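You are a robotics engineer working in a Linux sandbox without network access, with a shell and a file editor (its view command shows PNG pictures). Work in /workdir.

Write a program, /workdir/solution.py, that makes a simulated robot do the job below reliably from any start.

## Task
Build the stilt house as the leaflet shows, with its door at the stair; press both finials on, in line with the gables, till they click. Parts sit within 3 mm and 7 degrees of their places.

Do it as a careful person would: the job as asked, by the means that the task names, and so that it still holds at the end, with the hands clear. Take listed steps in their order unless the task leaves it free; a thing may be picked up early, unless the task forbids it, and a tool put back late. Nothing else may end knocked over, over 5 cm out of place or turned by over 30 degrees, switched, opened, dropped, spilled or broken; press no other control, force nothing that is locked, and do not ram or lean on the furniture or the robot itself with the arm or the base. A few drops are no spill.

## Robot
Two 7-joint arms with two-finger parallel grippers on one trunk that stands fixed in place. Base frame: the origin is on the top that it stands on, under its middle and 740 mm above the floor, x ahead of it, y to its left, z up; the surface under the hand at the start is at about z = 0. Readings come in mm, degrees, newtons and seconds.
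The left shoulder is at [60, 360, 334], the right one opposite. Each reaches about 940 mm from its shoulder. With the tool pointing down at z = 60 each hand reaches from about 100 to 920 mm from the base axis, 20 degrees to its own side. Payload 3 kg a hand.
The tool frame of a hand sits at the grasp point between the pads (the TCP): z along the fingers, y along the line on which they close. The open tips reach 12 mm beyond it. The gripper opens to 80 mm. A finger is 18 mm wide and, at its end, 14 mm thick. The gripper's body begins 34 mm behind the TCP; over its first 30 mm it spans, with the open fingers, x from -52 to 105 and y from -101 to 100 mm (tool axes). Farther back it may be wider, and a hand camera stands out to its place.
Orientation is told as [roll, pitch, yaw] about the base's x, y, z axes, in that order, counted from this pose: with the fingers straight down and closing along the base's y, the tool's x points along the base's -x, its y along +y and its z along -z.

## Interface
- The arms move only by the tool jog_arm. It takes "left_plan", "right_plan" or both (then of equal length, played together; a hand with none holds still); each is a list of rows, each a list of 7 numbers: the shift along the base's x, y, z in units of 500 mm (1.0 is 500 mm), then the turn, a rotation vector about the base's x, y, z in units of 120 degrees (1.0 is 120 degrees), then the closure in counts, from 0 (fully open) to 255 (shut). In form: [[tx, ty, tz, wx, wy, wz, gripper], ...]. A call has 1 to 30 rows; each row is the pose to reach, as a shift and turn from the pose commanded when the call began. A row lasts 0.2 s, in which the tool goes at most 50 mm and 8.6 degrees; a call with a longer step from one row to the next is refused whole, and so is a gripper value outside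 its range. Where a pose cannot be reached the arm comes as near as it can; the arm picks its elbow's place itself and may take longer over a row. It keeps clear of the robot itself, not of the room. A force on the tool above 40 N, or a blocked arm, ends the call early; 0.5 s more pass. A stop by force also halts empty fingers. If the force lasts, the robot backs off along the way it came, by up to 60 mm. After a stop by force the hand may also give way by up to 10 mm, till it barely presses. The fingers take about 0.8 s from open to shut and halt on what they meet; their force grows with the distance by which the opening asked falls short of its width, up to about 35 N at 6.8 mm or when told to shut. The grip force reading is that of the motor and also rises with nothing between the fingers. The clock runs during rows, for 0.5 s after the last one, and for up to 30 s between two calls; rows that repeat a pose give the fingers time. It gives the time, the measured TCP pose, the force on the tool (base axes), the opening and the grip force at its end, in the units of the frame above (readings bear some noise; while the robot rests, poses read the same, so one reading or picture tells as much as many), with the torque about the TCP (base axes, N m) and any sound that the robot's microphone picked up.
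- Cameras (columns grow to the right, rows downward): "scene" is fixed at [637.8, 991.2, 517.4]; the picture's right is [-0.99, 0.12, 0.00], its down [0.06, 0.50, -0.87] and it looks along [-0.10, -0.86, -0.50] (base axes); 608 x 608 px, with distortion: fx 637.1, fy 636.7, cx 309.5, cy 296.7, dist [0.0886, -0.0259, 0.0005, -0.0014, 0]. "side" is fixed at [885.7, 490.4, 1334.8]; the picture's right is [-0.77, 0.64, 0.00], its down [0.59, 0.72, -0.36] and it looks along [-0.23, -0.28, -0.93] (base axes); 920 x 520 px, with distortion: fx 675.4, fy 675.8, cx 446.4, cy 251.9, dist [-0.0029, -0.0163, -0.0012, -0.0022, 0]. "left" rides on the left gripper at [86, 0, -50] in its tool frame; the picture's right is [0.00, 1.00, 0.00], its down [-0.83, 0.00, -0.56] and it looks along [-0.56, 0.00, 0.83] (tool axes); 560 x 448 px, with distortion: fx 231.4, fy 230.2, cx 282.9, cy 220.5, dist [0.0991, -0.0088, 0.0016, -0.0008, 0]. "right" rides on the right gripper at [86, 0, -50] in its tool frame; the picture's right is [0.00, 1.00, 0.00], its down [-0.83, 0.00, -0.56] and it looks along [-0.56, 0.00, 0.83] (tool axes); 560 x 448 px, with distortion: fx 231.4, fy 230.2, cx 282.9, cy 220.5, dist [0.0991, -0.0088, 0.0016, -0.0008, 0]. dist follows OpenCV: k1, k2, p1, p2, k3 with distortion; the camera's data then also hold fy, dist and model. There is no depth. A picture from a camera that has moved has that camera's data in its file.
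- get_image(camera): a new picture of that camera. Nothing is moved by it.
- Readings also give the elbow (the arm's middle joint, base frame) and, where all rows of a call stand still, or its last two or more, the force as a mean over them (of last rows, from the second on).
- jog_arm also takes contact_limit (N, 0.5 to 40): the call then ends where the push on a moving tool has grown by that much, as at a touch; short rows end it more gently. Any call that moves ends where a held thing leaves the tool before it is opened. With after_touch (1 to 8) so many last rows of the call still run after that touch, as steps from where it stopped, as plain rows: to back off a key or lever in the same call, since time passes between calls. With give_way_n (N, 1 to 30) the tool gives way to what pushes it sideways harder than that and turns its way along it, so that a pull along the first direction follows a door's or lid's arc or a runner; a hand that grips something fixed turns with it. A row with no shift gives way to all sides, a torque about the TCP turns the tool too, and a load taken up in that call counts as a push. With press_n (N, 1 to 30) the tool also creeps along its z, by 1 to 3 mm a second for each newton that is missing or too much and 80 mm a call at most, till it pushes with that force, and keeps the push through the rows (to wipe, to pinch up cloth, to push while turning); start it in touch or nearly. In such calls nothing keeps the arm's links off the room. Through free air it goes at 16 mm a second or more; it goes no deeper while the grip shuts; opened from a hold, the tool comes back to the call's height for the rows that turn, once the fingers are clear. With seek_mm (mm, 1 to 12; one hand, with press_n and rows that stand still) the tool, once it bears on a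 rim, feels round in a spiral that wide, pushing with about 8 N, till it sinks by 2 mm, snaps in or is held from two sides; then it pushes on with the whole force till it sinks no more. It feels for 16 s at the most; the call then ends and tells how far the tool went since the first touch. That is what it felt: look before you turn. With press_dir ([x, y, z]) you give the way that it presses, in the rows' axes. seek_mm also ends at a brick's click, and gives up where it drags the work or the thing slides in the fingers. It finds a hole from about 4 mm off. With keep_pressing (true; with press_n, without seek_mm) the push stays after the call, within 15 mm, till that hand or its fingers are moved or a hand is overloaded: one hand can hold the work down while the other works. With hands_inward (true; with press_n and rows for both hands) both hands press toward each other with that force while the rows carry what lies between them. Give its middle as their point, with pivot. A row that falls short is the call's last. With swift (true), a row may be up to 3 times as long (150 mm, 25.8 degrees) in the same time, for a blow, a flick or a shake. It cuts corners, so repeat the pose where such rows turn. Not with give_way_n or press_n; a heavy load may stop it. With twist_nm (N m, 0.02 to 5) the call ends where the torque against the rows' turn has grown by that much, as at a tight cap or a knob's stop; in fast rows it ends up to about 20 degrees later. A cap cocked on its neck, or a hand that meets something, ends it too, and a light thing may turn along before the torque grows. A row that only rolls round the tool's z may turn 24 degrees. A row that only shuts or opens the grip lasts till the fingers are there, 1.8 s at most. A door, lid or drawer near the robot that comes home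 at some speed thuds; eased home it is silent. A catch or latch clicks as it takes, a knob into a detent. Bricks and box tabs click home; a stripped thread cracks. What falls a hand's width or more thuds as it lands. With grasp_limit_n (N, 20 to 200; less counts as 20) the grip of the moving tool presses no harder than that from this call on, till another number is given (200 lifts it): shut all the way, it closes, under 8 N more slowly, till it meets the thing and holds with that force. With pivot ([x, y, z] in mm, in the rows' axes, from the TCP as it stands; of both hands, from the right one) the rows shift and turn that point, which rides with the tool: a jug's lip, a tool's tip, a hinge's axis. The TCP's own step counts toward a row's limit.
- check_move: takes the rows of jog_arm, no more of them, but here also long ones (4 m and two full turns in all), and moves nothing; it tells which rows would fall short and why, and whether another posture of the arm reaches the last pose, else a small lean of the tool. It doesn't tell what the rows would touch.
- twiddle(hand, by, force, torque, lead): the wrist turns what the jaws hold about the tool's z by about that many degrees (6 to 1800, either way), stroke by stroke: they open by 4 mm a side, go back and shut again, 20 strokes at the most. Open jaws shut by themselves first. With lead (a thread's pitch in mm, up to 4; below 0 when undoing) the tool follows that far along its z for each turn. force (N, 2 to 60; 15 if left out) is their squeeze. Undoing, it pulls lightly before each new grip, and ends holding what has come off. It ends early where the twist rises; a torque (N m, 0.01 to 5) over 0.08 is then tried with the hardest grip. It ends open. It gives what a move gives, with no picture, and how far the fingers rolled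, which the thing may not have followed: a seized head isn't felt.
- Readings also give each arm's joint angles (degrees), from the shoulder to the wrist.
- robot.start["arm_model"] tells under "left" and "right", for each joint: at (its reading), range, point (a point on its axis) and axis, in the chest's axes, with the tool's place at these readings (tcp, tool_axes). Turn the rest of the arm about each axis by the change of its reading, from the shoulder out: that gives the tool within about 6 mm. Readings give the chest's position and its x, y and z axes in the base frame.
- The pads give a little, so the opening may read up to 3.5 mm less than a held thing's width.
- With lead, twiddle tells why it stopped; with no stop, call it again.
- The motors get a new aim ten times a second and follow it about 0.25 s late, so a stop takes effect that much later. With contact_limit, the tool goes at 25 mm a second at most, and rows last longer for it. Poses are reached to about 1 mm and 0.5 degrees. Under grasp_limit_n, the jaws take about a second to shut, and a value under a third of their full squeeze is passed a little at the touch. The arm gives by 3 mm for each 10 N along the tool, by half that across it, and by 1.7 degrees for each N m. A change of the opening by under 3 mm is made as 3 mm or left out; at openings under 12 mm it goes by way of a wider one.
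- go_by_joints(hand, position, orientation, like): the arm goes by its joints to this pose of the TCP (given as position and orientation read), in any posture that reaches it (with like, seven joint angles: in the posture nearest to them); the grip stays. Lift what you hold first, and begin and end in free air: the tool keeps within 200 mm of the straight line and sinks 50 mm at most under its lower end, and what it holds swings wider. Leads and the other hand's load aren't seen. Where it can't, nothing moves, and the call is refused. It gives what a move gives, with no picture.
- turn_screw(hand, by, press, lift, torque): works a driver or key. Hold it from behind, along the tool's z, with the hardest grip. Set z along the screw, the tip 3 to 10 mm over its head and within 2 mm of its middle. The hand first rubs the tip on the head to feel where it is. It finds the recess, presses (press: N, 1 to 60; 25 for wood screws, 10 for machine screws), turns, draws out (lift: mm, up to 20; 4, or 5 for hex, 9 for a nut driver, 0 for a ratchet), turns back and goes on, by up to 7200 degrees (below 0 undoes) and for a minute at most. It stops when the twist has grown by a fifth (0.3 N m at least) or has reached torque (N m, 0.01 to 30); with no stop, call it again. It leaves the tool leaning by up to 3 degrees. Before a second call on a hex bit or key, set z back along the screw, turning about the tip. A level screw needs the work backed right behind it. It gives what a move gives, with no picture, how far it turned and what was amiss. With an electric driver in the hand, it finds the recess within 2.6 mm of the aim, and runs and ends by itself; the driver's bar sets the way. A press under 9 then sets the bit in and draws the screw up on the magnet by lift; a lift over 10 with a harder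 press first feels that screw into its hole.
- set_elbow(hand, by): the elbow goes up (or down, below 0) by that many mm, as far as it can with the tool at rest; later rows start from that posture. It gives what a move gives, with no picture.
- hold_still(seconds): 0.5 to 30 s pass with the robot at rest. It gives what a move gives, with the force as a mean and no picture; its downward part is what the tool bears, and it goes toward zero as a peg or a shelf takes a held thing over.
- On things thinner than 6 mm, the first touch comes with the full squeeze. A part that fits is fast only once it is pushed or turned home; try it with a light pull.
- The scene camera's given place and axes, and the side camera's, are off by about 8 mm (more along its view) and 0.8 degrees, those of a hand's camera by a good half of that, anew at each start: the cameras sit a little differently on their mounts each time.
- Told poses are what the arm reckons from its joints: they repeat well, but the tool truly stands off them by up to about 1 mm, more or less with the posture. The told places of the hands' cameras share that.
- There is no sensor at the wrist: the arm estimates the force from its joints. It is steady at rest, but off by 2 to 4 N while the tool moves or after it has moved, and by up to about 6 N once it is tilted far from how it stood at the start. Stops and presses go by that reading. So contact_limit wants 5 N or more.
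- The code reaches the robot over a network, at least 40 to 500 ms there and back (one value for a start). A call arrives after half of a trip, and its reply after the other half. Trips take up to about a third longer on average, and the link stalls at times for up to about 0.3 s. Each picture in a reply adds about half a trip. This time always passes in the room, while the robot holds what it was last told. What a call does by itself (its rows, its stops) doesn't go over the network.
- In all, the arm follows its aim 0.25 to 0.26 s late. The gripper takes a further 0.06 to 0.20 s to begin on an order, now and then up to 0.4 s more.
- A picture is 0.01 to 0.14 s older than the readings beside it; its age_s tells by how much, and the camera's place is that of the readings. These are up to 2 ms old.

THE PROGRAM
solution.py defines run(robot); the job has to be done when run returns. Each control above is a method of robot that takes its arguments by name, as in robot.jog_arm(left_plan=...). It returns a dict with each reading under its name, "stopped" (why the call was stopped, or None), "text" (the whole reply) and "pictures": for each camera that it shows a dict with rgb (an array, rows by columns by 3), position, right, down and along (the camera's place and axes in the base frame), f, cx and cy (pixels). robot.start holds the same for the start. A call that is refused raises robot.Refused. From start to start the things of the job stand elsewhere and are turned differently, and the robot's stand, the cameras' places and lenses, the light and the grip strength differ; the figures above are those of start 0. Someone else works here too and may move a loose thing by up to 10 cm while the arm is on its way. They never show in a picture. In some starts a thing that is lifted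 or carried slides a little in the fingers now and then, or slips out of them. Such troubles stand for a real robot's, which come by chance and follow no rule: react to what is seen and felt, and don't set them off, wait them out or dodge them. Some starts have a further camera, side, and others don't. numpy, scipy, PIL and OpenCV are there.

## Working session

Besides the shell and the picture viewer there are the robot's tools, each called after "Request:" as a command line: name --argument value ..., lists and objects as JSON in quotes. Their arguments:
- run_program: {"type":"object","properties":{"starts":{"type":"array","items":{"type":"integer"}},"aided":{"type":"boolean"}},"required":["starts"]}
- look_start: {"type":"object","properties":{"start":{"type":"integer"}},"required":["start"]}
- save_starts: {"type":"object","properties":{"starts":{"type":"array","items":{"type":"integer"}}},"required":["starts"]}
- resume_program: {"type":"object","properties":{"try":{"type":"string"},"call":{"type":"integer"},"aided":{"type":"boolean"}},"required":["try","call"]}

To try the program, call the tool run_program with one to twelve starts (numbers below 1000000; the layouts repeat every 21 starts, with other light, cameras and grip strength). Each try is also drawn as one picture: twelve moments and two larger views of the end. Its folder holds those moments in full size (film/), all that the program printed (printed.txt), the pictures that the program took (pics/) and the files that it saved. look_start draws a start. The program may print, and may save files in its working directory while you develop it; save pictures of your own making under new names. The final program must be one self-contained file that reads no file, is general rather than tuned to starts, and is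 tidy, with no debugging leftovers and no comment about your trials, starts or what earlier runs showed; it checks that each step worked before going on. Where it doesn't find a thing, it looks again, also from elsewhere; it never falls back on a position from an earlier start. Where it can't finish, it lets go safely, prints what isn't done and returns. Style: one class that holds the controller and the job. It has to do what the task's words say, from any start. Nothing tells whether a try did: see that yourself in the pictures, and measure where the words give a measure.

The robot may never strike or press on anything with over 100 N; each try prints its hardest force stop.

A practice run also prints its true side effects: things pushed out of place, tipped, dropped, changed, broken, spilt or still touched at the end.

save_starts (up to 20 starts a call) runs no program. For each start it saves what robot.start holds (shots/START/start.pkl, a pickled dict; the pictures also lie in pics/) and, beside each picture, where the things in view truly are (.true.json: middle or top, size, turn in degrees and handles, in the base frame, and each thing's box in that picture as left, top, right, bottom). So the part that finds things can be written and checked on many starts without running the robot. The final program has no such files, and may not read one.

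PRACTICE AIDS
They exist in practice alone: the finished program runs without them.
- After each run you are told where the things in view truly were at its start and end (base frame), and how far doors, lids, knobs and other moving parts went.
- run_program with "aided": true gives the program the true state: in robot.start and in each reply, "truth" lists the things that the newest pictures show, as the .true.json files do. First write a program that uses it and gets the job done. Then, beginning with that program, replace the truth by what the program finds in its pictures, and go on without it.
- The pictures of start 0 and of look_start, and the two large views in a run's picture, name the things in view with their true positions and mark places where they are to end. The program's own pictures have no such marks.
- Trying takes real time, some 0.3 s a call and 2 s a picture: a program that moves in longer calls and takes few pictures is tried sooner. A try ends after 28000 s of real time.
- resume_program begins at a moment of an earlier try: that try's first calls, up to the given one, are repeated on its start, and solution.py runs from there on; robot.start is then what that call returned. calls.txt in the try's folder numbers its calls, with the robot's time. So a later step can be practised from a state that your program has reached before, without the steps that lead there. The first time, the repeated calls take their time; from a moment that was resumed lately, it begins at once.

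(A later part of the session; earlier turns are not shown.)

```bash
cd /workdir/dev; cat > ../src/p8_plan.py <<'E'

    # ------------------------------------------------------------------ choosing grips

    def grasps(self, shape):
        """The ways to hold a part: the tool's pose on it, the width and a cost for each."""
        if shape.grasps is None:
            shape.grasps = []
            part = Record(kind="part", shape=shape, pose=np.eye(4))
            first, _, usual, _ = shape.pinches[0]
            for point, axis, width, backs in shape.pinches:
                pinch = self.pose(point)
                across = np.cross(axis, (1, 0, 0)) if axis[2] else (0, 0, -1)
                pinch[:3, :3] = np.transpose([np.cross(axis, across), axis, across])
                for angle, flip, back in itertools.product(range(0, 360, 10), (0, 180), backs):
                    tool = pinch @ self.pose(turn=(0, angle, 0)) @ self.pose((0, 0, -back), (0, 0, flip))
                    if all(self.box_gap(self.hand_boxes(width + slack), tool, [part], 3) > gap
                           for slack, gap in ((6, 1.8), (1, 0.3))):
                        cost = back + 0.3 * norm(np.subtract(point, first)) + 2 * abs(width - usual)
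                        shape.grasps.append(Record(tool=tool, width=width, cost=cost))
        return shape.grasps

    def over(self, tool, height):
        """A tool on its way up from a grip; fingers that close aslant first come out lengthwise."""
        back = min(height, 30) if abs(tool[2, 1]) > 0.1 else 0
        return self.raised(tool @ self.pose((0, 0, -back)), height - back)

    def room_at(self, thing, pose, grasp, slacks, least):
        """A cost for how tight it is to come down on a part at a pose, and the best opening."""
        tool, things = pose @ grasp.tool, self.standing(thing)
        part, best = self.changed(thing, pose=pose), (np.inf, None)
        for slack in slacks:
            opening, gap = min(grasp.width + 2 * slack, self.FULL_OPENING), np.inf
            for passing in (self.over(tool, height) for height in (0, 12, 30, 60)):
                gap = min(gap, self.hand_gap(passing, opening, things, most=10))
                if gap < least:
                    break
                if self.box_gap(self.hand_boxes(opening), passing, [part], most=2) < 0.9 * least:
                    break
            else:
                best = min(best, (max(0, 9 - gap) ** 2 + 1.5 * (slacks[-1] - slack), opening))
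            if gap < least:
                break
        if best[1] and self.free_share(self.carry(tool, self.CAMERA_PLACE),
                                       self.middle(part)[None], things)[0] < 1:
            return best[0] + 25, best[1]
        return best

    def has_headroom(self, thing, pose):
        """Whether a part at a pose is free to go straight up; holes and slots may hold it."""
        points = self.carry(pose, thing.shape.cloud.T[::4])
        middle = self.carry(pose, thing.shape.middle)
        points[:, :2] += 2.5 * self.unit(middle[:2] - points[:, :2])
        return all(self.free_share(middle + (0, 0, 1e4), points + (0, 0, 3 if self.is_loose(other) else 15),
                                   [other]).min() > 1 for other in self.standing(thing))

    def is_loose(self, thing):
        return not thing.seat and thing.kind not in ("board", *self.FIXTURES)

    def has_porch(self, stance, things):
        gap = functools.partial(self.gap_to_things, things=things)
        return any(self.leg(stance, corners, gap) for corners in self.porches(stance))

    def access(self, arm, thing, pose, grasp, opening):
        """An arm's stances at a part with this pose and clear above it, or None if it has none."""
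        tool, things = pose @ grasp.tool, self.standing(thing)
        stance = self.stance(arm, tool, opening=opening, load=thing, grasp=inv(grasp.tool))
        if not stance:
            return None
        for rise in range(30, 200, 10):
            top = self.over(tool, rise)
            if min(self.hand_gap(top, opening, things + [self.changed(thing, pose=pose)]),
                   self.load_gap(thing.shape, top @ stance.grasp, things)) >= self.TRAVEL_GAP:
                break
        way = self.follow(stance, self.line(tool, top))
        if (way and min(self.link_gap(each, things) for each in [stance] + way) >= self.TRAVEL_GAP
                and self.has_porch(way[-1], things)):
            return Record(low=stance, top=way[-1], rise=rise)
        return None

    def awkwardness(self, arm, tools, most_lean):
        """Costs for poses that grow with their lean and turn, and across the robot's middle."""
        leans = self.lean(tools, (0, 0, -1))
        costs = (leans ** 1.5 / 8 + 0.02 * abs(self.twist(self.TOOL_DOWN, tools))
                 + 0.15 * np.maximum(0, -tools[..., 1, 3] * np.sign(arm.points[0, 1])))
        return np.where((leans < most_lean) & (self.least(self.hand_boxes(10), tools, 2) > -1), costs, np.inf)

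    def holder(self, thing):
        return next((arm for arm in self.arms.values() if arm.load is thing), None)

    @staticmethod
    def once(known, key, method, *arguments):
        """What a method gives; it is worked out only the first time, and kept in known."""
        if key not in known:
            known[key] = method(*arguments)
        return known[key]

    def options(self, thing, goals, arms, grasps, known, picking=False, dearest=np.inf):
        """Arms, grips and goals that leave room to set a part down, and if picking, to pick it up.

        They come by rising cost. Room is checked, and adds to the cost, only as they come up.
        """
        tools, queue = np.array([grasp.tool for grasp in grasps]), []
        for side, arm in enumerate(arms):
            costs = self.awkwardness(arm, np.array(goals)[:, None] @ tools, 95)
            costs += [grasp.cost for grasp in grasps]
            costs += self.awkwardness(arm, thing.pose @ tools, 65) if picking else 0
            queue += [(costs[index, k], side, index, k, None) for index, k in np.argwhere(costs < dearest)]
        heapq.heapify(queue)
        while queue and queue[0][0] < dearest:
            cost, side, index, k, ends = heapq.heappop(queue)
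            arm, grasp = arms[side], grasps[k]
            if ends:
                yield Record(arm=arm, grasp=grasp, index=index, cost=cost, ends=ends)
                continue
            ends = []
            for pose, slacks in [(thing.pose, (4, 7, 10))] * picking + [(goals[index], (3, 5, 8))]:
                if cost < dearest:
                    key = slacks, grasp.width, (pose @ grasp.tool + 0.013).round(1).tobytes()
                    tightness, opening = self.once(known, key, self.room_at, thing, pose, grasp, slacks,
                                                   0.5 if arm.load else 2)
                    cost += tightness
                    ends.append((key, pose, opening))
            if cost < dearest:
                heapq.heappush(queue, (cost, side, index, k, ends))

    def in_reach(self, thing, option, known):
        """Whether the arm gets to both ends of an option; its stances there are then added to it."""
        found = []
        for key, pose, opening in option.ends:
            found.append(self.once(known, (key, option.arm.name), self.access, option.arm, thing,
                                   pose, option.grasp, opening))
            if not found[-1]:
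                return False
        option.pick, option.place = found[0], found[-1]
        return True

    def present_grasp(self, arm):
        return Record(tool=inv(arm.grasp), width=arm.width, cost=0)

    def plan_move(self, thing, goals, grasps=None, dearest=np.inf, known=None):
        """The cheapest way for one hand to bring a part to one of the goals, or None."""
        holder, known = self.holder(thing), {} if known is None else known
        if holder:
            options = self.options(thing, goals, [holder], [self.present_grasp(holder)], known)
        elif self.has_headroom(thing, thing.pose) and self.has_headroom(thing, goals[0]):
            options = self.options(thing, goals, list(self.arms.values()),
                                   grasps or self.grasps(thing.shape), known, True, dearest)
        else:
            return None
        return next((option for option in options if self.in_reach(thing, option, known)), None)

    # ------------------------------------------------------------------ laying a part aside

    def free_spots(self, thing):
        """A few spots on the table with room about them for a part, the handiest first."""
        spots = np.mgrid[330:720:30, -300:600:30].reshape(2, -1).T.astype(float)
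        spots = spots[(spots @ self.table[:, :2].T + self.table[:, 2]).max(axis=1) < 15]
        others = np.vstack([self.carry(each.pose, each.shape.cloud.T[::5])[:, :2]
                            for each in self.standing(thing)])
        room = cdist(spots, others).min(axis=1) - norm(thing.shape.half[:2])
        from_house = norm(spots - self.board.pose[:2, 3], axis=1) - thing.shape.radius
        costs = (0.2 * abs(spots[:, 0] - 540) + 0.05 * abs(spots[:, 1] - 350)
                 - np.minimum(room, 80) - 0.7 * np.minimum(from_house, 290))
        best = []
        for spot in spots[room > 10][np.argsort(costs[room > 10])]:
            if len(best) < 3 and all(norm(spot - other) > 70 for other in best):
                best.append(spot)
        return best

    def lying_poses(self, thing, spot, rest):
        """A part on the table at a spot, with the same side up as in a rest and turned every way."""
        parts = [self.changed(thing, pose=self.spun(yaw) @ rest) for yaw in range(0, 360, 30)]
        return [self.moved(part.pose, (*(spot - self.middle(part)[:2]), -self.lowest(part))) for part in parts]

    @contextlib.contextmanager
    def supposing(self, things, pose):
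        """Takes parts to lie at another pose for a while."""
        poses, loads = [thing.pose for thing in things], [arm.load for arm in self.arms.values()]
        for thing in things:
            thing.pose = pose
            if holder := self.holder(thing):
                holder.load = None
        yield
        for thing, start in zip(things, poses):
            thing.pose = start
        for arm, load in zip(self.arms.values(), loads):
            arm.load = load

    def plan_aside(self, thing, rest, suits=lambda: True):
        """A move that lays a part in a rest at a free spot where it suits; or None."""
        known = {}
        for spot in self.free_spots(thing):
            poses = self.lying_poses(thing, spot, rest)
            while poses and (plan := self.plan_move(thing, poses, known=known)):
                plan.pose = poses.pop(plan.index)
                with self.supposing([thing], plan.pose):
                    if suits():
                        return plan
        return None

    # ------------------------------------------------------------------ from hand to hand

    def hands_fit(self, first, second):
        """Whether two hands can hold a part in these grips, and each come and go along its fingers."""
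        sides = np.array([np.roll((share, a, b), k) for a in (0, 1) for b in (0, 1) for k in range(3)
                          for share in np.linspace(0, 1, 30)]) if self.cube is None else self.cube
        self.cube = sides
        boxes = [self.hand_boxes(min(grasp.width + self.PASSING_SLACK, self.FULL_OPENING))
                 for grasp in (first, second)]
        edges = [(each[:, :1] + sides * (each[:, 1:] - each[:, :1])).reshape(-1, 3) for each in boxes]
        for backs in ((0, 0), (25, 0), (0, 25), (60, 0), (0, 60)):
            tools = [grasp.tool @ self.pose((0, 0, -back)) for grasp, back in zip((first, second), backs)]
            for k in (0, 1):
                points = self.carry(inv(tools[k]) @ tools[1 - k], edges[1 - k])
                if self.box_distances(np.float32(boxes[k]), np.float32(points.T)).min() < 5:
                    return False
        return True

    def meeting_poses(self, thing, options):
        """Poses of a part in the air, with each of two hands on its own side of it; the handiest first."""
        sides = [np.sign(option.arm.points[0, 1]) for option in options]
        across = sum(side * option.grasp.tool[:3, 2] for side, option in zip(sides, options))
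        level = self.pose(turn=Rotation.align_vectors((0, -1, 0), across)[0].as_rotvec(degrees=True))
        poses = [self.pose(place, (0, 0, yaw)) @ self.pose(turn=(0, roll, 0)) @ level @ self.pose(-thing.shape.middle)
                 for place in ((560, -100, 250), (560, 100, 280), (600, 0, 330))
                 for yaw in (0, -25, 25) for roll in range(0, 360, 30)]
        costs = sum(self.awkwardness(option.arm, np.array(poses) @ option.grasp.tool, 110) for option in options)
        costs += self.random.uniform(0, 30, len(poses))
        return [poses[k] for k in np.argsort(costs)[:40] if costs[k] < np.inf]

    def meeting(self, thing, options, pose):
        """For each of two arms its stance with the part at a pose, and backed away from it; or None."""
        things, stances = self.standing(thing), []
        for option in options:
            tool = pose @ option.grasp.tool
            near = self.stance(option.arm, tool, load=thing, grasp=inv(option.grasp.tool),
                               opening=min(option.grasp.width + self.PASSING_SLACK, self.FULL_OPENING))
            away = self.line(tool, tool @ self.pose((0, 0, -80 - thing.shape.radius)))
            way = near and self.follow(self.changed(near, load=None), away)
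            if not way or min(self.gap_to_things(each, things) for each in [near] + way) < 20:
                return None
            stances.append(Record(near=near, away=way[-1]))
        for one, other in (stances, stances[::-1]):
            if (self.gap_between(one.near, other.away) < self.TRAVEL_GAP
                    or not self.has_porch(one.near, things) or not self.has_porch(one.away, things)):
                return None
        return stances

    def distinct(self, options, count):
        """The first so many options with another arm or another grip each."""
        best = {}
        for option in itertools.takewhile(lambda _: len(best) < count, options):
            best.setdefault((option.arm.name, id(option.grasp)), option)
        return list(best.values())

    def plan_pass(self, thing, goals):
        """A way to bring a part to one of the goals by passing it from hand to hand, or None."""
        holder, grasps, known = self.holder(thing), self.grasps(thing.shape), {}
        arms = list(self.arms.values())
        if holder:
            firsts = [Record(arm=holder, grasp=self.present_grasp(holder), cost=0)]
        else:
            free = self.has_headroom(thing, thing.pose)
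            firsts = self.distinct(self.options(thing, [thing.pose], arms, grasps, known), 200 * free)
        seconds = self.distinct(self.options(thing, goals, self.without(arms, [holder]), grasps, known),
                                400 * bool(firsts))
        pairs = [(first, second) for first in firsts for second in seconds if first.arm is not second.arm]
        pairs.sort(key=lambda pair: pair[0].cost + pair[1].cost
                   + 80 * pair[0].grasp.tool[:3, 2] @ pair[1].grasp.tool[:3, 2])
        usable = ((first, second) for first, second in pairs[:6000]
                  if self.hands_fit(first.grasp, second.grasp) and self.in_reach(thing, second, known)
                  and (holder or self.in_reach(thing, first, known)))
        for pair in itertools.islice(usable, 25):
            for pose in self.meeting_poses(thing, pair):
                if stances := self.meeting(thing, pair, pose):
                    return Record(first=pair[0], second=pair[1], giving=stances[0], taking=stances[1])
        return None

    # ------------------------------------------------------------------ the watching hand

E
sed -n '/def watch_worth/,$p' /tmp/src_017/p8_plan.py >> ../src/p8_plan.py
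python - <<'E'
from ed import *
sub('p8','''        sides = np.array([np.roll((share, a, b), k) for a in (0, 1) for b in (0, 1) for k in range(3)
                          for share in np.linspace(0, 1, 30)]) if self.cube is None else self.cube
        self.cube = sides
''','')
sub('p8','each[:, :1] + sides *','each[:, :1] + self.CUBE_EDGES *')
sub('p0','''    LEAST_MERIT = 0.3
''','''    CUBE_EDGES = np.array([np.roll((share, a, b), k) for a in (0, 1) for b in (0, 1)
                           for k in range(3) for share in np.linspace(0, 1, 30)])
    LEAST_MERIT = 0.35
    PASSING_SLACK = 12
''')
method('p1','lean','''
    @staticmethod
    def lean(pose, axis=(0, 0, 1)):
        """The angle between a pose's z and an axis."""
        return np.degrees(np.arccos(np.clip(pose[..., :3, 2] @ axis, -1, 1)))
''')
method('p3','twist','''
    @staticmethod
    def twist(start, end):
        """The part about the vertical of the turn between two poses."""
        turn = end[..., :2, :3] @ start[:2, :3].T
        return np.degrees(np.arctan2(turn[..., 1, 0] - turn[..., 0, 1], turn[..., 0, 0] + turn[..., 1, 1]))
''')
method('p7','least','''
    @staticmethod
    def least(boxes, pose, axis):
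        """The least coordinate along one of the base's axes of boxes in a pose's frame."""
        row = pose[..., axis, :3]
        reach = row @ boxes.sum(axis=1).T - abs(row) @ (boxes[:, 1] - boxes[:, 0]).T
        return reach.min(axis=-1) / 2 + pose[..., axis, 3]
''')
sub('p7','''        """How far a hand is from things, from the shoulders' columns and from what lies behind."""
''','''        """How far a hand is from things, from the shoulders' columns and from what lies behind.

        The very tips of the fingers do not count: they may come down on what a flat part lies on.
        """
''')
sub('p7','''        if self.least(boxes[:2], tool, 2) < 1:
            return 0
''','''        boxes[:2, 1, 2] -= 2
        if self.least(boxes[:2], tool, 2) < 2:
            return 0
''')
sub('p4','''        if arm.load and arm.opening < arm.width - 3.5:
            self.lose(arm.load, "has left the fingers")
''','''        for arm in self.arms.values():
            if arm.load and arm.opening < arm.width - 3.5:
                self.lose(arm.load, "has left the fingers")
''')
sub('p4','def note_move(self, arm, reply):','def note_move(self, reply):')
sub('p4','self.note_move(arm, self.robot.jog_arm','self.note_move(self.robot.jog_arm')
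sub('p4','self.note_move(arm, self.robot.go_by','self.note_move(self.robot.go_by')
sub('p5','pose=pose, seat=None)','pose=pose, seat=None, astray=False)')
sub('p90','''        thing.seat = None
''','''        thing.seat, thing.astray = None, True
''')
# grips
sub('p2','''                               colour="brown", symmetry=4, pinches=[
                                   ((0, 0, z), axis, 12, (0, 8, 15)) for z in (50, 40, 18)
                                   for axis in np.eye(3)[:2]])''','''                               colour="brown", symmetry=4, pinches=[
                                   ((0, 0, z), axis, 12, (0, 7, 11, 15)) for z in (50, 40, 25, 10)
                                   for axis in np.eye(3)[:2]]
                               + [((0, 0, 35.5), (0, 0, 1), 71, (7, 10))])''')
sub('p2','''        return self.make_shape([self.prism(board, -2.5, 2.5, 1) for board in boards], paint,
                               self.on_both_faces(outlines), step=2, colour="teal", symmetry=2,
                               pinches=[((x, 0, 42), (0, 1, 0), 5, (0,))
                                        for x in (0, -18, 18, -45, 45)])''','''        by_faces = [(x, 42) for x in (0, -18, 18, -45, 45)] + [(x, 4) for x in (-45, 45)]
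        by_edges = [(-34, 21, 58), (34, 21, 58), (-56, 25, 50), (56, 25, 50),
                    (0, 44.5, 11) if door else (0, 25, 50)]
        return self.make_shape([self.prism(board, -2.5, 2.5, 1) for board in boards], paint,
                               self.on_both_faces(outlines), step=2, colour="teal", symmetry=2,
                               pinches=[((x, 0, z), (0, 1, 0), 5, (0,)) for x, z in by_faces]
                               + [((x, 0, z), (0, 0, 1), width, self.SHALLOW) for x, z, width in by_edges])''')
sub('p2','''                               pinches=[((0, 0, z), (0, 1, 0), 5, (0,)) for z in (70, 78)])''','''                               pinches=[((x, 0, z), (0, 1, 0), 5, (0,))
                                        for x, z in ((0, 70), (0, 78), (-28, 45), (28, 45), (0, 4))]
                               + [((0, 0, -11.5), (1, 0, 0), 36, self.SHALLOW)])''')
sub('p2','''                                        for x, y in self.oval(0, 0, 1, 24)[:12]])''','''                                        for x, y in self.oval(0, 0, 1, 24)[:12]]
                               + [((0, 0, 16.5), (0, 0, 1), 33, (3,))])''')
sub('p2','''                               + [((0, 0, 10), (0, 1, 0), 54, (10, 16))])''','''                               + [((0, 0, 10), (0, 1, 0), 54, (10, 16)), ((0, 21.6, 28.5), (0, 0, 1), 57, (0, 10))])''')
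sub('p2','''                               pinches=[((x, 0, 76), (0, 1, 0), 16, (0, 4)) for x in (0, -20, 20)])''','''                               pinches=[((x, 0, 76), (0, 1, 0), 16, (0, 4)) for x in (0, -20, 20)]
                               + [((x, 48 * side, 10), (0, 0.766 * side, 0.643), 4, (0,))
                                  for x in (0, -60, 60) for side in (-1, 1)])''')
sub('p0','''    PASSING_SLACK = 12
''','''    PASSING_SLACK = 12
    SHALLOW = (9.6, 10.4, 11.2, 12)
''')

method('p91','confirm','''
    def confirm(self, thing, views):
        """Measures a lying part anew."""
        turn = thing.kind != "jar" or abs(thing.pose[2, 2]) < 0.9
        merit = self.search_about(thing, views, thing.pose, self.spread((2, 2, 0), (0, 0, 3 * turn)),
                                  self.on_level(2, 4 * turn))
        if merit < self.LEAST_MERIT:
            self.lose(thing, "is not where it was")
''')
method('p91','lift','''
    def lift(self, arm, rise):
        """Takes a tool up from a grip, slowly at first."""
        start, slow, out, top = (self.over(arm.tool, height) for height in (0, 15, 30, rise))
        self.jog(arm, self.line(start, slow, 5) + self.line(slow, out, 20) + self.line(out, top, 20))

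    def close_on(self, arm, thing, grasp, poses):
        """Leads open fingers through poses onto a part and shuts them. Tells whether they hold it."""
        opening = arm.opening
        self.jog(arm, poses, contact_limit=9)
        if norm((arm.tool - poses[-1])[:, 3]) < 2.5:
            self.set_opening(arm, 0)
            if abs(arm.opening - grasp.width) < 3:
                arm.load, arm.grasp, arm.width = thing, inv(arm.tool) @ thing.pose, grasp.width
                return True
            self.set_opening(arm, opening)
        return False
''')
method('p91','grip','''
    def grip(self, thing, plan):
        """Comes down on a part and takes hold of it."""
        top, out, tool = (self.over(thing.pose @ plan.grasp.tool, height) for height in (plan.pick.rise, 29, 0))
        self.glide(plan.arm, top)
        if not self.close_on(plan.arm, thing, plan.grasp, self.line(top, out, 10) + self.line(out, tool, 10)):
            self.lift(plan.arm, plan.pick.rise)
            self.lose(thing, "is not felt where it was seen")
''')
method('p91','both_views','''
    def two_views(self, arm):
        """A view of each hand; where they disagree, that of this hand counts."""
        views = [self.look(arm), self.look(self.other(arm))]
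        views[0].play, views[1].play = 0.15, 1.0
        return views

    def both_views(self, arm):
        """A view of each hand, and the house measured anew as the working hand sees it."""
        views = self.two_views(arm)
        self.fit(views, [(self.house(), self.spread((1.5, 1.5, 0.4), (0.02, 0.02, 0.5)))], (5, 3, 2))
        if self.merit(self.board, views) < 0.2:
            self.lose(self.board, "is not where it was")
        return views
''')
method('p91','put_down','''
    def put_down(self, plan):
        """Sets a held part down on the table."""
        arm, thing = plan.arm, plan.arm.load
        self.travel(arm, plan.place.top)
        self.measure_load(arm, [self.look(arm)])
        access = self.way_in(thing, plan.pose)
        self.lower(arm, self.raised(plan.pose, -2), 8)
        self.release(arm, access)
        thing.pose, thing.astray = plan.pose, False

    def hand_over(self, plan):
        """Passes a held part to the other hand."""
        giver, taker, thing = plan.first.arm, plan.second.arm, plan.first.arm.load
        self.set_opening(taker, plan.taking.near.opening)
        self.travel(giver, plan.giving.near)
        if not self.try_travel(taker, plan.taking.away):
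            raise RuntimeError("the hands do not get together")
        self.measure_load(giver, self.two_views(taker))
        if not self.hands_fit(self.present_grasp(giver), plan.second.grasp, 2):
            raise RuntimeError(f"the {thing.kind} has slid too far in the fingers")
        tool = thing.pose @ plan.second.grasp.tool
        self.glide(taker, tool @ self.pose((0, 0, -60)))
        taken = self.close_on(taker, thing, plan.second.grasp, self.line(taker.tool, tool, 10))
        leaver, stances = (giver, plan.giving) if taken else (taker, plan.taking)
        leaver.load = None
        self.set_opening(leaver, stances.near.opening)
        self.glide(leaver, leaver.tool @ inv(stances.near.tool) @ stances.away.tool, 15)
        if not taken:
            raise RuntimeError(f"the other hand does not get hold of the {thing.kind}")
        self.measure_load(taker, self.two_views(taker))
''')
sub('p8','def hands_fit(self, first, second):','def hands_fit(self, first, second, least=5):')
sub('p8','np.float32(points.T)).min() < 5:','np.float32(points.T)).min() < least:')
sub('p91','Record(pose=inv(twin @ cross), width=4, cost=0)','Record(tool=twin @ cross, width=4, cost=0)')

method('p92','lay_aside','''
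    def lay_aside(self, thing, plan):
        if not self.holder(thing):
            self.pick(thing, plan)
        self.put_down(plan)

    def pass_on(self, thing, plan):
        """Hands a part over; one that lies is only picked up, and measured for a new plan."""
        if self.holder(thing):
            self.hand_over(plan)
        else:
            self.pick(thing, plan.first)
            self.measure_load(plan.first.arm, [self.look(plan.first.arm)])

    def plan_regrip(self, thing, goals):
        """A move that lays a part down so that one hand can then bring it to a goal, or None."""
        known = {}
        return self.plan_aside(thing, self.first_rests(thing.kind)[0],
                               lambda: self.plan_move(thing, goals, None, self.FAIR_COST, known))

    def clear_neighbour(self, thing, goals):
        """Lays aside a loose part that hinders another one, where it lies or at its goal."""
        places = np.array([self.middle(thing), goals[0][:3, 3]])
        loose = sorted(filter(self.is_loose, self.standing(thing)),
                       key=lambda each: cdist(self.carry(each.pose, each.shape.corners), places).min())
        stuck = not self.plan_move(thing, [thing.pose])
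        for count in range(1, 6 if stuck else 3):
            with self.supposing(loose[:count], self.pose((0, 0, -1000))):
                helps = (self.plan_move(thing, [thing.pose]) if stuck else
                         self.plan_move(thing, goals, dearest=self.FAIR_COST) or self.plan_regrip(thing, goals))
            for other in loose[count - 1::-1] if helps else []:
                if plan := self.plan_aside(other, other.pose):
                    self.lay_aside(other, plan)
                    return True
        return False
''')
method('p92','make_way','''
    def make_way(self, thing, goals):
        """Does one thing toward bringing a part to a goal, if one hand cannot do that at once."""
        held = self.holder(thing)
        if (held or thing.astray) and (plan := self.plan_pass(thing, goals)):
            self.pass_on(thing, plan)
        elif plan := (self.plan_regrip(thing, goals)
                      or (held or thing.astray) and self.plan_aside(thing, thing.pose)):
            self.lay_aside(thing, plan)
        elif held or not self.clear_neighbour(thing, goals):
            if held or not (plan := self.plan_pass(thing, goals)):
                return False
            self.pass_on(thing, plan)
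        return True
''')
method('p92','choose','''
    def candidates(self, seat):
        """The parts for a seat: one that is held or lies on the board, or else all, the farthest first."""
        things = [thing for thing in self.of_kind(seat.kind) if not thing.seat]
        things.sort(key=lambda thing: (thing.astray, -thing.pose[0, 3]))
        return ([thing for thing in things if self.holder(thing)]
                or [thing for thing in things if thing.astray and
                    abs(self.carry(inv(self.board.pose), self.middle(thing))[:2]).max() < 110] or things)

    def choose(self, seat):
        """A part for a seat and a plan for it, after making way for it if need be."""
        dearest = self.FAIR_COST
        for rounds_left in range(10, -1, -1):
            things, goals = self.candidates(seat), self.goals(seat)
            for thing in things:
                if plan := self.plan_move(thing, goals, dearest=dearest):
                    return thing, plan
            if dearest == np.inf:
                break
            if rounds_left < 2 or not any(self.make_way(thing, goals) for thing in things):
                dearest = np.inf
        seat.mishaps += 3
        self.lose(things[0], "cannot be gripped")
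''')
E
cd ..; dev/build.sh dev; cd dev; sed -i 's/def p(plan,pose): pd(plan,pose)/def p(plan): pd(plan)/' fake.py
python - <<'E'
from ed import *
sub('/workdir/dev/fake.py','''    grip=b.grip
    def g(t,p):
        b.width=p.grasp.width; grip(t,p);''','''    grip=b.grip; close=b.close_on
    def co(arm,t,g,poses): b.width=g.width; return close(arm,t,g,poses)
    b.close_on=co; ho=b.hand_over
    def h(plan): log.append(f'PASS {plan.first.arm.name[0]} w{plan.first.grasp.width}>{plan.second.grasp.width} leans {b.lean(plan.giving.near.tool,(0,0,-1)):.0f}/{b.lean(plan.taking.near.tool,(0,0,-1)):.0f}'); b.passing=True; ho(plan); b.passing=False
    b.hand_over=h; b.passing=False
    def seek(t): log.append('SEEK'); t.pose=t.last; return []
    b.seek=seek; miss=b.miss
    def m(t): t.last=t.pose; miss(t)
    b.miss=m; b.check_things=lambda *a:None
    def g(t,p):
        grip(t,p);''')
sub('/workdir/dev/fake.py',"if g<5: log","if g<5 and not b.passing: log")
sub('/workdir/dev/fake.py',"arm.opening=80*(1-arm.closure/255) if arm.closure<255 else b.width","arm.opening=80*(1-arm.closure/255) if arm.closure<255 else arm.width if arm.load else b.width")
sub('/workdir/dev/logs.py',"wrap('put_down', lambda s, r, c, arm, pose: print(' put down', pose[:3, 3]))","wrap('put_down', lambda s, r, c, plan: print(' put down', plan.pose[:3, 3]))")
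E
python - <<'E'
from off import *
b=B(NS(start=pickle.load(open('/workdir/shots/0/start.pkl','rb'))))
from collections import Counter
for k,s in b.shapes.items():
    if hasattr(s,'pinches'): t=time.time(); print(k,Counter(g.width for g in b.grasps(s)),round(time.time()-t,1))
E
```

```text
stilt Counter({12: 1924, 71: 144}) 0.3
floor Counter({6: 89}) 0.1
window wall Counter({50: 512, 58: 384, 5: 166}) 0.2
door wall Counter({58: 384, 50: 336, 5: 163, 11: 48}) 0.2
gable Counter({36: 144, 5: 132}) 0.1
jar Counter({29: 1728, 33: 72}) 0.3
stair Counter({32: 267, 54: 114, 57: 102}) 0.1
roof Counter({4: 124, 16: 78}) 0.3
finial Counter({16: 1004}) 0.2
```

```bash
cd /workdir/dev; python - <<'E'
from ed import *
sub('p2','((0, 0, 17), (0, 0, 1), 34, (6, 9, 12))','((0, 0, 17.1), (0, 0, 1), 34.3, (6, 9, 12))')
E
time ./ff.sh 2>&1 | cut -c1-420
```

```text
0 24s 481s r20 p4 wind l 0/0 c37 g6 v141/370; door r 0/0 c21 g8 v142/403; jar l 20/20 c32 g7 v164/65; stai l 20/20 c105 g5 v0/22; fini l 40/50 c93 g8 v169/77; fini l 0/0 c4; fini l 20/20 c32 v240/46 ASIDE; fini l 20/70 c97 g7 v211/100; fini l 0/0 c2
Trying again: the finial cannot be gripped.
Trying again: the finial cannot be gripped.
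Trying again: the gable cannot be gripped.
Trying again: the left hand finds no way.
Trying again: the left hand finds no way.
Trying again: the left hand finds no way.
Trying again: the left hand finds no way.
Trying again: the left hand finds no way.
Trying again: the left hand finds no way.
Trying again: the left hand finds no way.
1 27s 543s r29 p6 door r 0/0 c23 g8 v142/423; gabl l 0/0 c18 v115/216; jar l 20/20 c32 g7 v164/94; stai l 20/20 c83 g5 v34/97; fini l 40/50 c92 v172/80; fini l 0/0 c0; fini l 40/50 c93 v169/81; fini l 0/0 c1
2 20s 450s r16 p2 door r 0/0 c31 g8 v142/426; jar l 20/20 c37 g7 v151/33; stai l 30/30 c81 g4 v270/58; fini l 40/50 c91 v171/83; fini l 0/0 c5; fini l 40/50 c93 v171/85; fini l 0/0 c2
3 22s 503s r24 p4 wind l 0/0 c31 g6 v141/357; door r 0/0 c32 g8 v142/409; gabl l 0/0 c11 v115/225; gabl l 0/0 c11 v115/227; jar l 20/20 c34 g7 v164/64; stai l 20/20 c122 g5 v0/141; fini l 30/60 c90 v180/78; fini l 0/0 c0; fini l 40/50 c92 v169/77; fini l 0/0 c1
4 26s 509s r27 p3 wind l 10/10 c33 v120/395; door l 0/0 c27 g8 v141/441; gabl l 0/0 c20 v115/183; gabl l 0/0 c20 v115/205; jar l 40/40 c114 g2 v151/39; !reach right; stai l 20/20 c83 g5 v33/187; fini l 20/70 c109 g6 v209/92; fini l 0/0 c3; fini l 40/50 c92 v169/81; fini l 0/0 c2
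5 37s 500s r23 p7 door r 0/0 c21 g8 v141/425; gabl l 0/0 c18 v115/215; jar l 20/20 c34 g7 v164/79; stai l 30/30 c83 g4 v269/118; !reach right; fini l 40/50 c91 v172/79; fini l 0/0 c0; fini l 40/50 c94 v169/80; fini l 0/0 c1
6 22s 477s r24 p4 door r 0/0 c19 g8 v142/422; jar l 20/20 c78 g2 v164/89; stai l 30/30 c81 g4 v269/59; fini l 40/50 c93 v169/77; fini l 0/0 c2; fini l 30/60 c109 g6 v177/82; fini l 0/0 c4
7 27s 543s r27 p8 door l 0/0 c28 g8 v142/370; gabl l 0/0 c19 v115/214; jar l 20/20 c35 g7 v164/60; stai l 30/30 c80 g4 v269/119; fini l 20/70 c96 v211/87; fini l 0/0 c1; fini l 20/70 c96 v211/75; fini l 0/0 c1
8 26s 503s r22 p4 door r 0/0 c22 g8 v141/417; gabl l 0/0 c19 v115/211; jar l 20/20 c33 g7 v164/61; stai l 30/30 c79 g4 v269/59; fini l 40/50 c90 v169/79; fini l 0/0 c1; fini l 30/30 c96 g8 v207/34 ASIDE; fini l 40/50 c93 g8 v169/79; fini l 0/0 c2
9 25s 479s r19 p7 door r 0/0 c25 g8 v141/389; gabl l 0/0 c18 v115/201; jar l 20/20 c36 g7 v164/81; stai l 20/20 c82 g5 v35/127; !reach right; fini l 40/50 c93 g8 v169/78; fini l 0/0 c1; fini l 40/50 c91 v172/77; fini l 0/0 c0
10 30s 455s r22 p2 wind l 10/10 c34 v120/409; door r 0/0 c26 g8 v104/385; jar l 20/20 c51 g5 v164/66; !reach left; stai l 20/20 c84 g5 v34/187; fini l 10/10 c14 v249/14 ASIDE; fini l 20/70 c109 g6 v210/94; fini l 0/0 c5; SEEK; FAIL the finial cannot be gripped
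11 23s 493s r16 p5 stil r 0/0 c23 g8 v152/83; door l 0/0 c26 g8 v142/408; jar l 20/20 c33 g7 v164/72; stai l 20/20 c32 v329/53 ASIDE; stai l 20/20 c107 g5 v0/155; fini l 10/80 c100 v221/87; fini l 0/0 c3; fini l 40/50 c93 g8 v169/82; fini l 0/0 c5
12 26s 541s r27 p5 door r 0/0 c28 g8 v140/392; gabl l 0/0 c18 v115/216; jar l 20/20 c31 g7 v164/103; stai l 20/20 c84 g5 v34/130; fini l 40/50 c91 v172/76; fini l 0/0 c0; fini l 10/10 c14 v249/48 ASIDE; fini l 20/70 c96 v212/0; fini l 0/0 c0
13 53s 417s r18 p2 door r 0/0 c26 g8 v142/430; gabl l 0/0 c18 v115/218; jar l 20/20 c34 g7 v164/71; stai l 20/20 c79 g5 v34/163; fini l 40/50 c93 g8 v169/102; fini l 0/0 c1; SEEK; FAIL the finial cannot be gripped
14 24s 515s r25 p4 wind l 10/10 c33 v121/352; door l 0/0 c26 g8 v141/433; jar l 20/20 c52 g5 v164/54; stai l 30/30 c46 v118/0 ASIDE; stai l 20/20 c80 g5 v34/155; fini l 20/70 c98 v212/66; fini l 0/0 c3; fini l 40/50 c92 v169/86; fini l 0/0 c2
15 23s 477s r21 p4 wind l 0/0 c37 g6 v141/384; door r 0/0 c24 g8 v141/386; jar l 40/40 c114 g2 v151/59; stai l 20/20 c80 g5 v34/183; fini l 40/50 c90 v169/83; fini l 0/0 c5; fini l 40/50 c92 v169/78; fini l 0/0 c2
16 48s 522s r23 p4 door l 0/0 c27 g8 v141/424; roof l 0/0 c2 v460/264 ASIDE; jar l 20/20 c32 g7 v164/65; stai l 30/30 c79 g4 v268/41; fini l 40/50 c93 g8 v169/90; fini l 0/0 c5; fini l 20/20 c73 g3 v111/44 ASIDE; fini l 40/50 c91 v169/80; fini l 0/0 c2
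17 26s 512s r23 p4 door r 0/0 c29 g8 v104/436; jar l 20/20 c32 g7 v164/36; stai l 10/10 c23 g7 v341/173 ASIDE; stai l 20/20 c83 g5 v35/41; fini l 40/50 c91 v169/83; fini l 0/0 c2; fini l 20/70 c124 g6 v183/81; fini l 0/0 c3
18 35s 717s r35 p25 wind l 0/0 c37 g6 v141/376; door r 0/0 c24 g8 v145/388; jar l 20/20 c35 g7 v164/72; stai l 20/20 c83 g5 v33/154; fini l 20/70 c115 g5 v182/80; fini l 0/0 c5; !reach left; !reach left; !reach left; !reach left; !reach left; !reach left; !reach left; !reach left; !reach left; !reach left; !reach left; !reach left; !reach left; !reach left; !reach left; !reach left; !reach left; !reach left; !reach l
19 12s 247s r6 p2 wind l 10/10 c26 v120/415; door l 0/0 c19 g8 v141/429; gabl l 0/0 c12 v115/244; SEEK; FAIL the gable cannot be gripped
20 21s 505s r21 p5 door r 0/0 c27 g8 v141/391; gabl l 0/0 c19 v115/219; jar l 20/20 c35 g7 v163/78; stai l 20/20 c104 g5 v0/171; fini l 40/50 c90 v169/76; fini l 0/0 c1; fini l 40/50 c93 v169/76; fini l 0/0 c1
real	5m0.676s
user	9m39.152s
sys	0m0.983s
```

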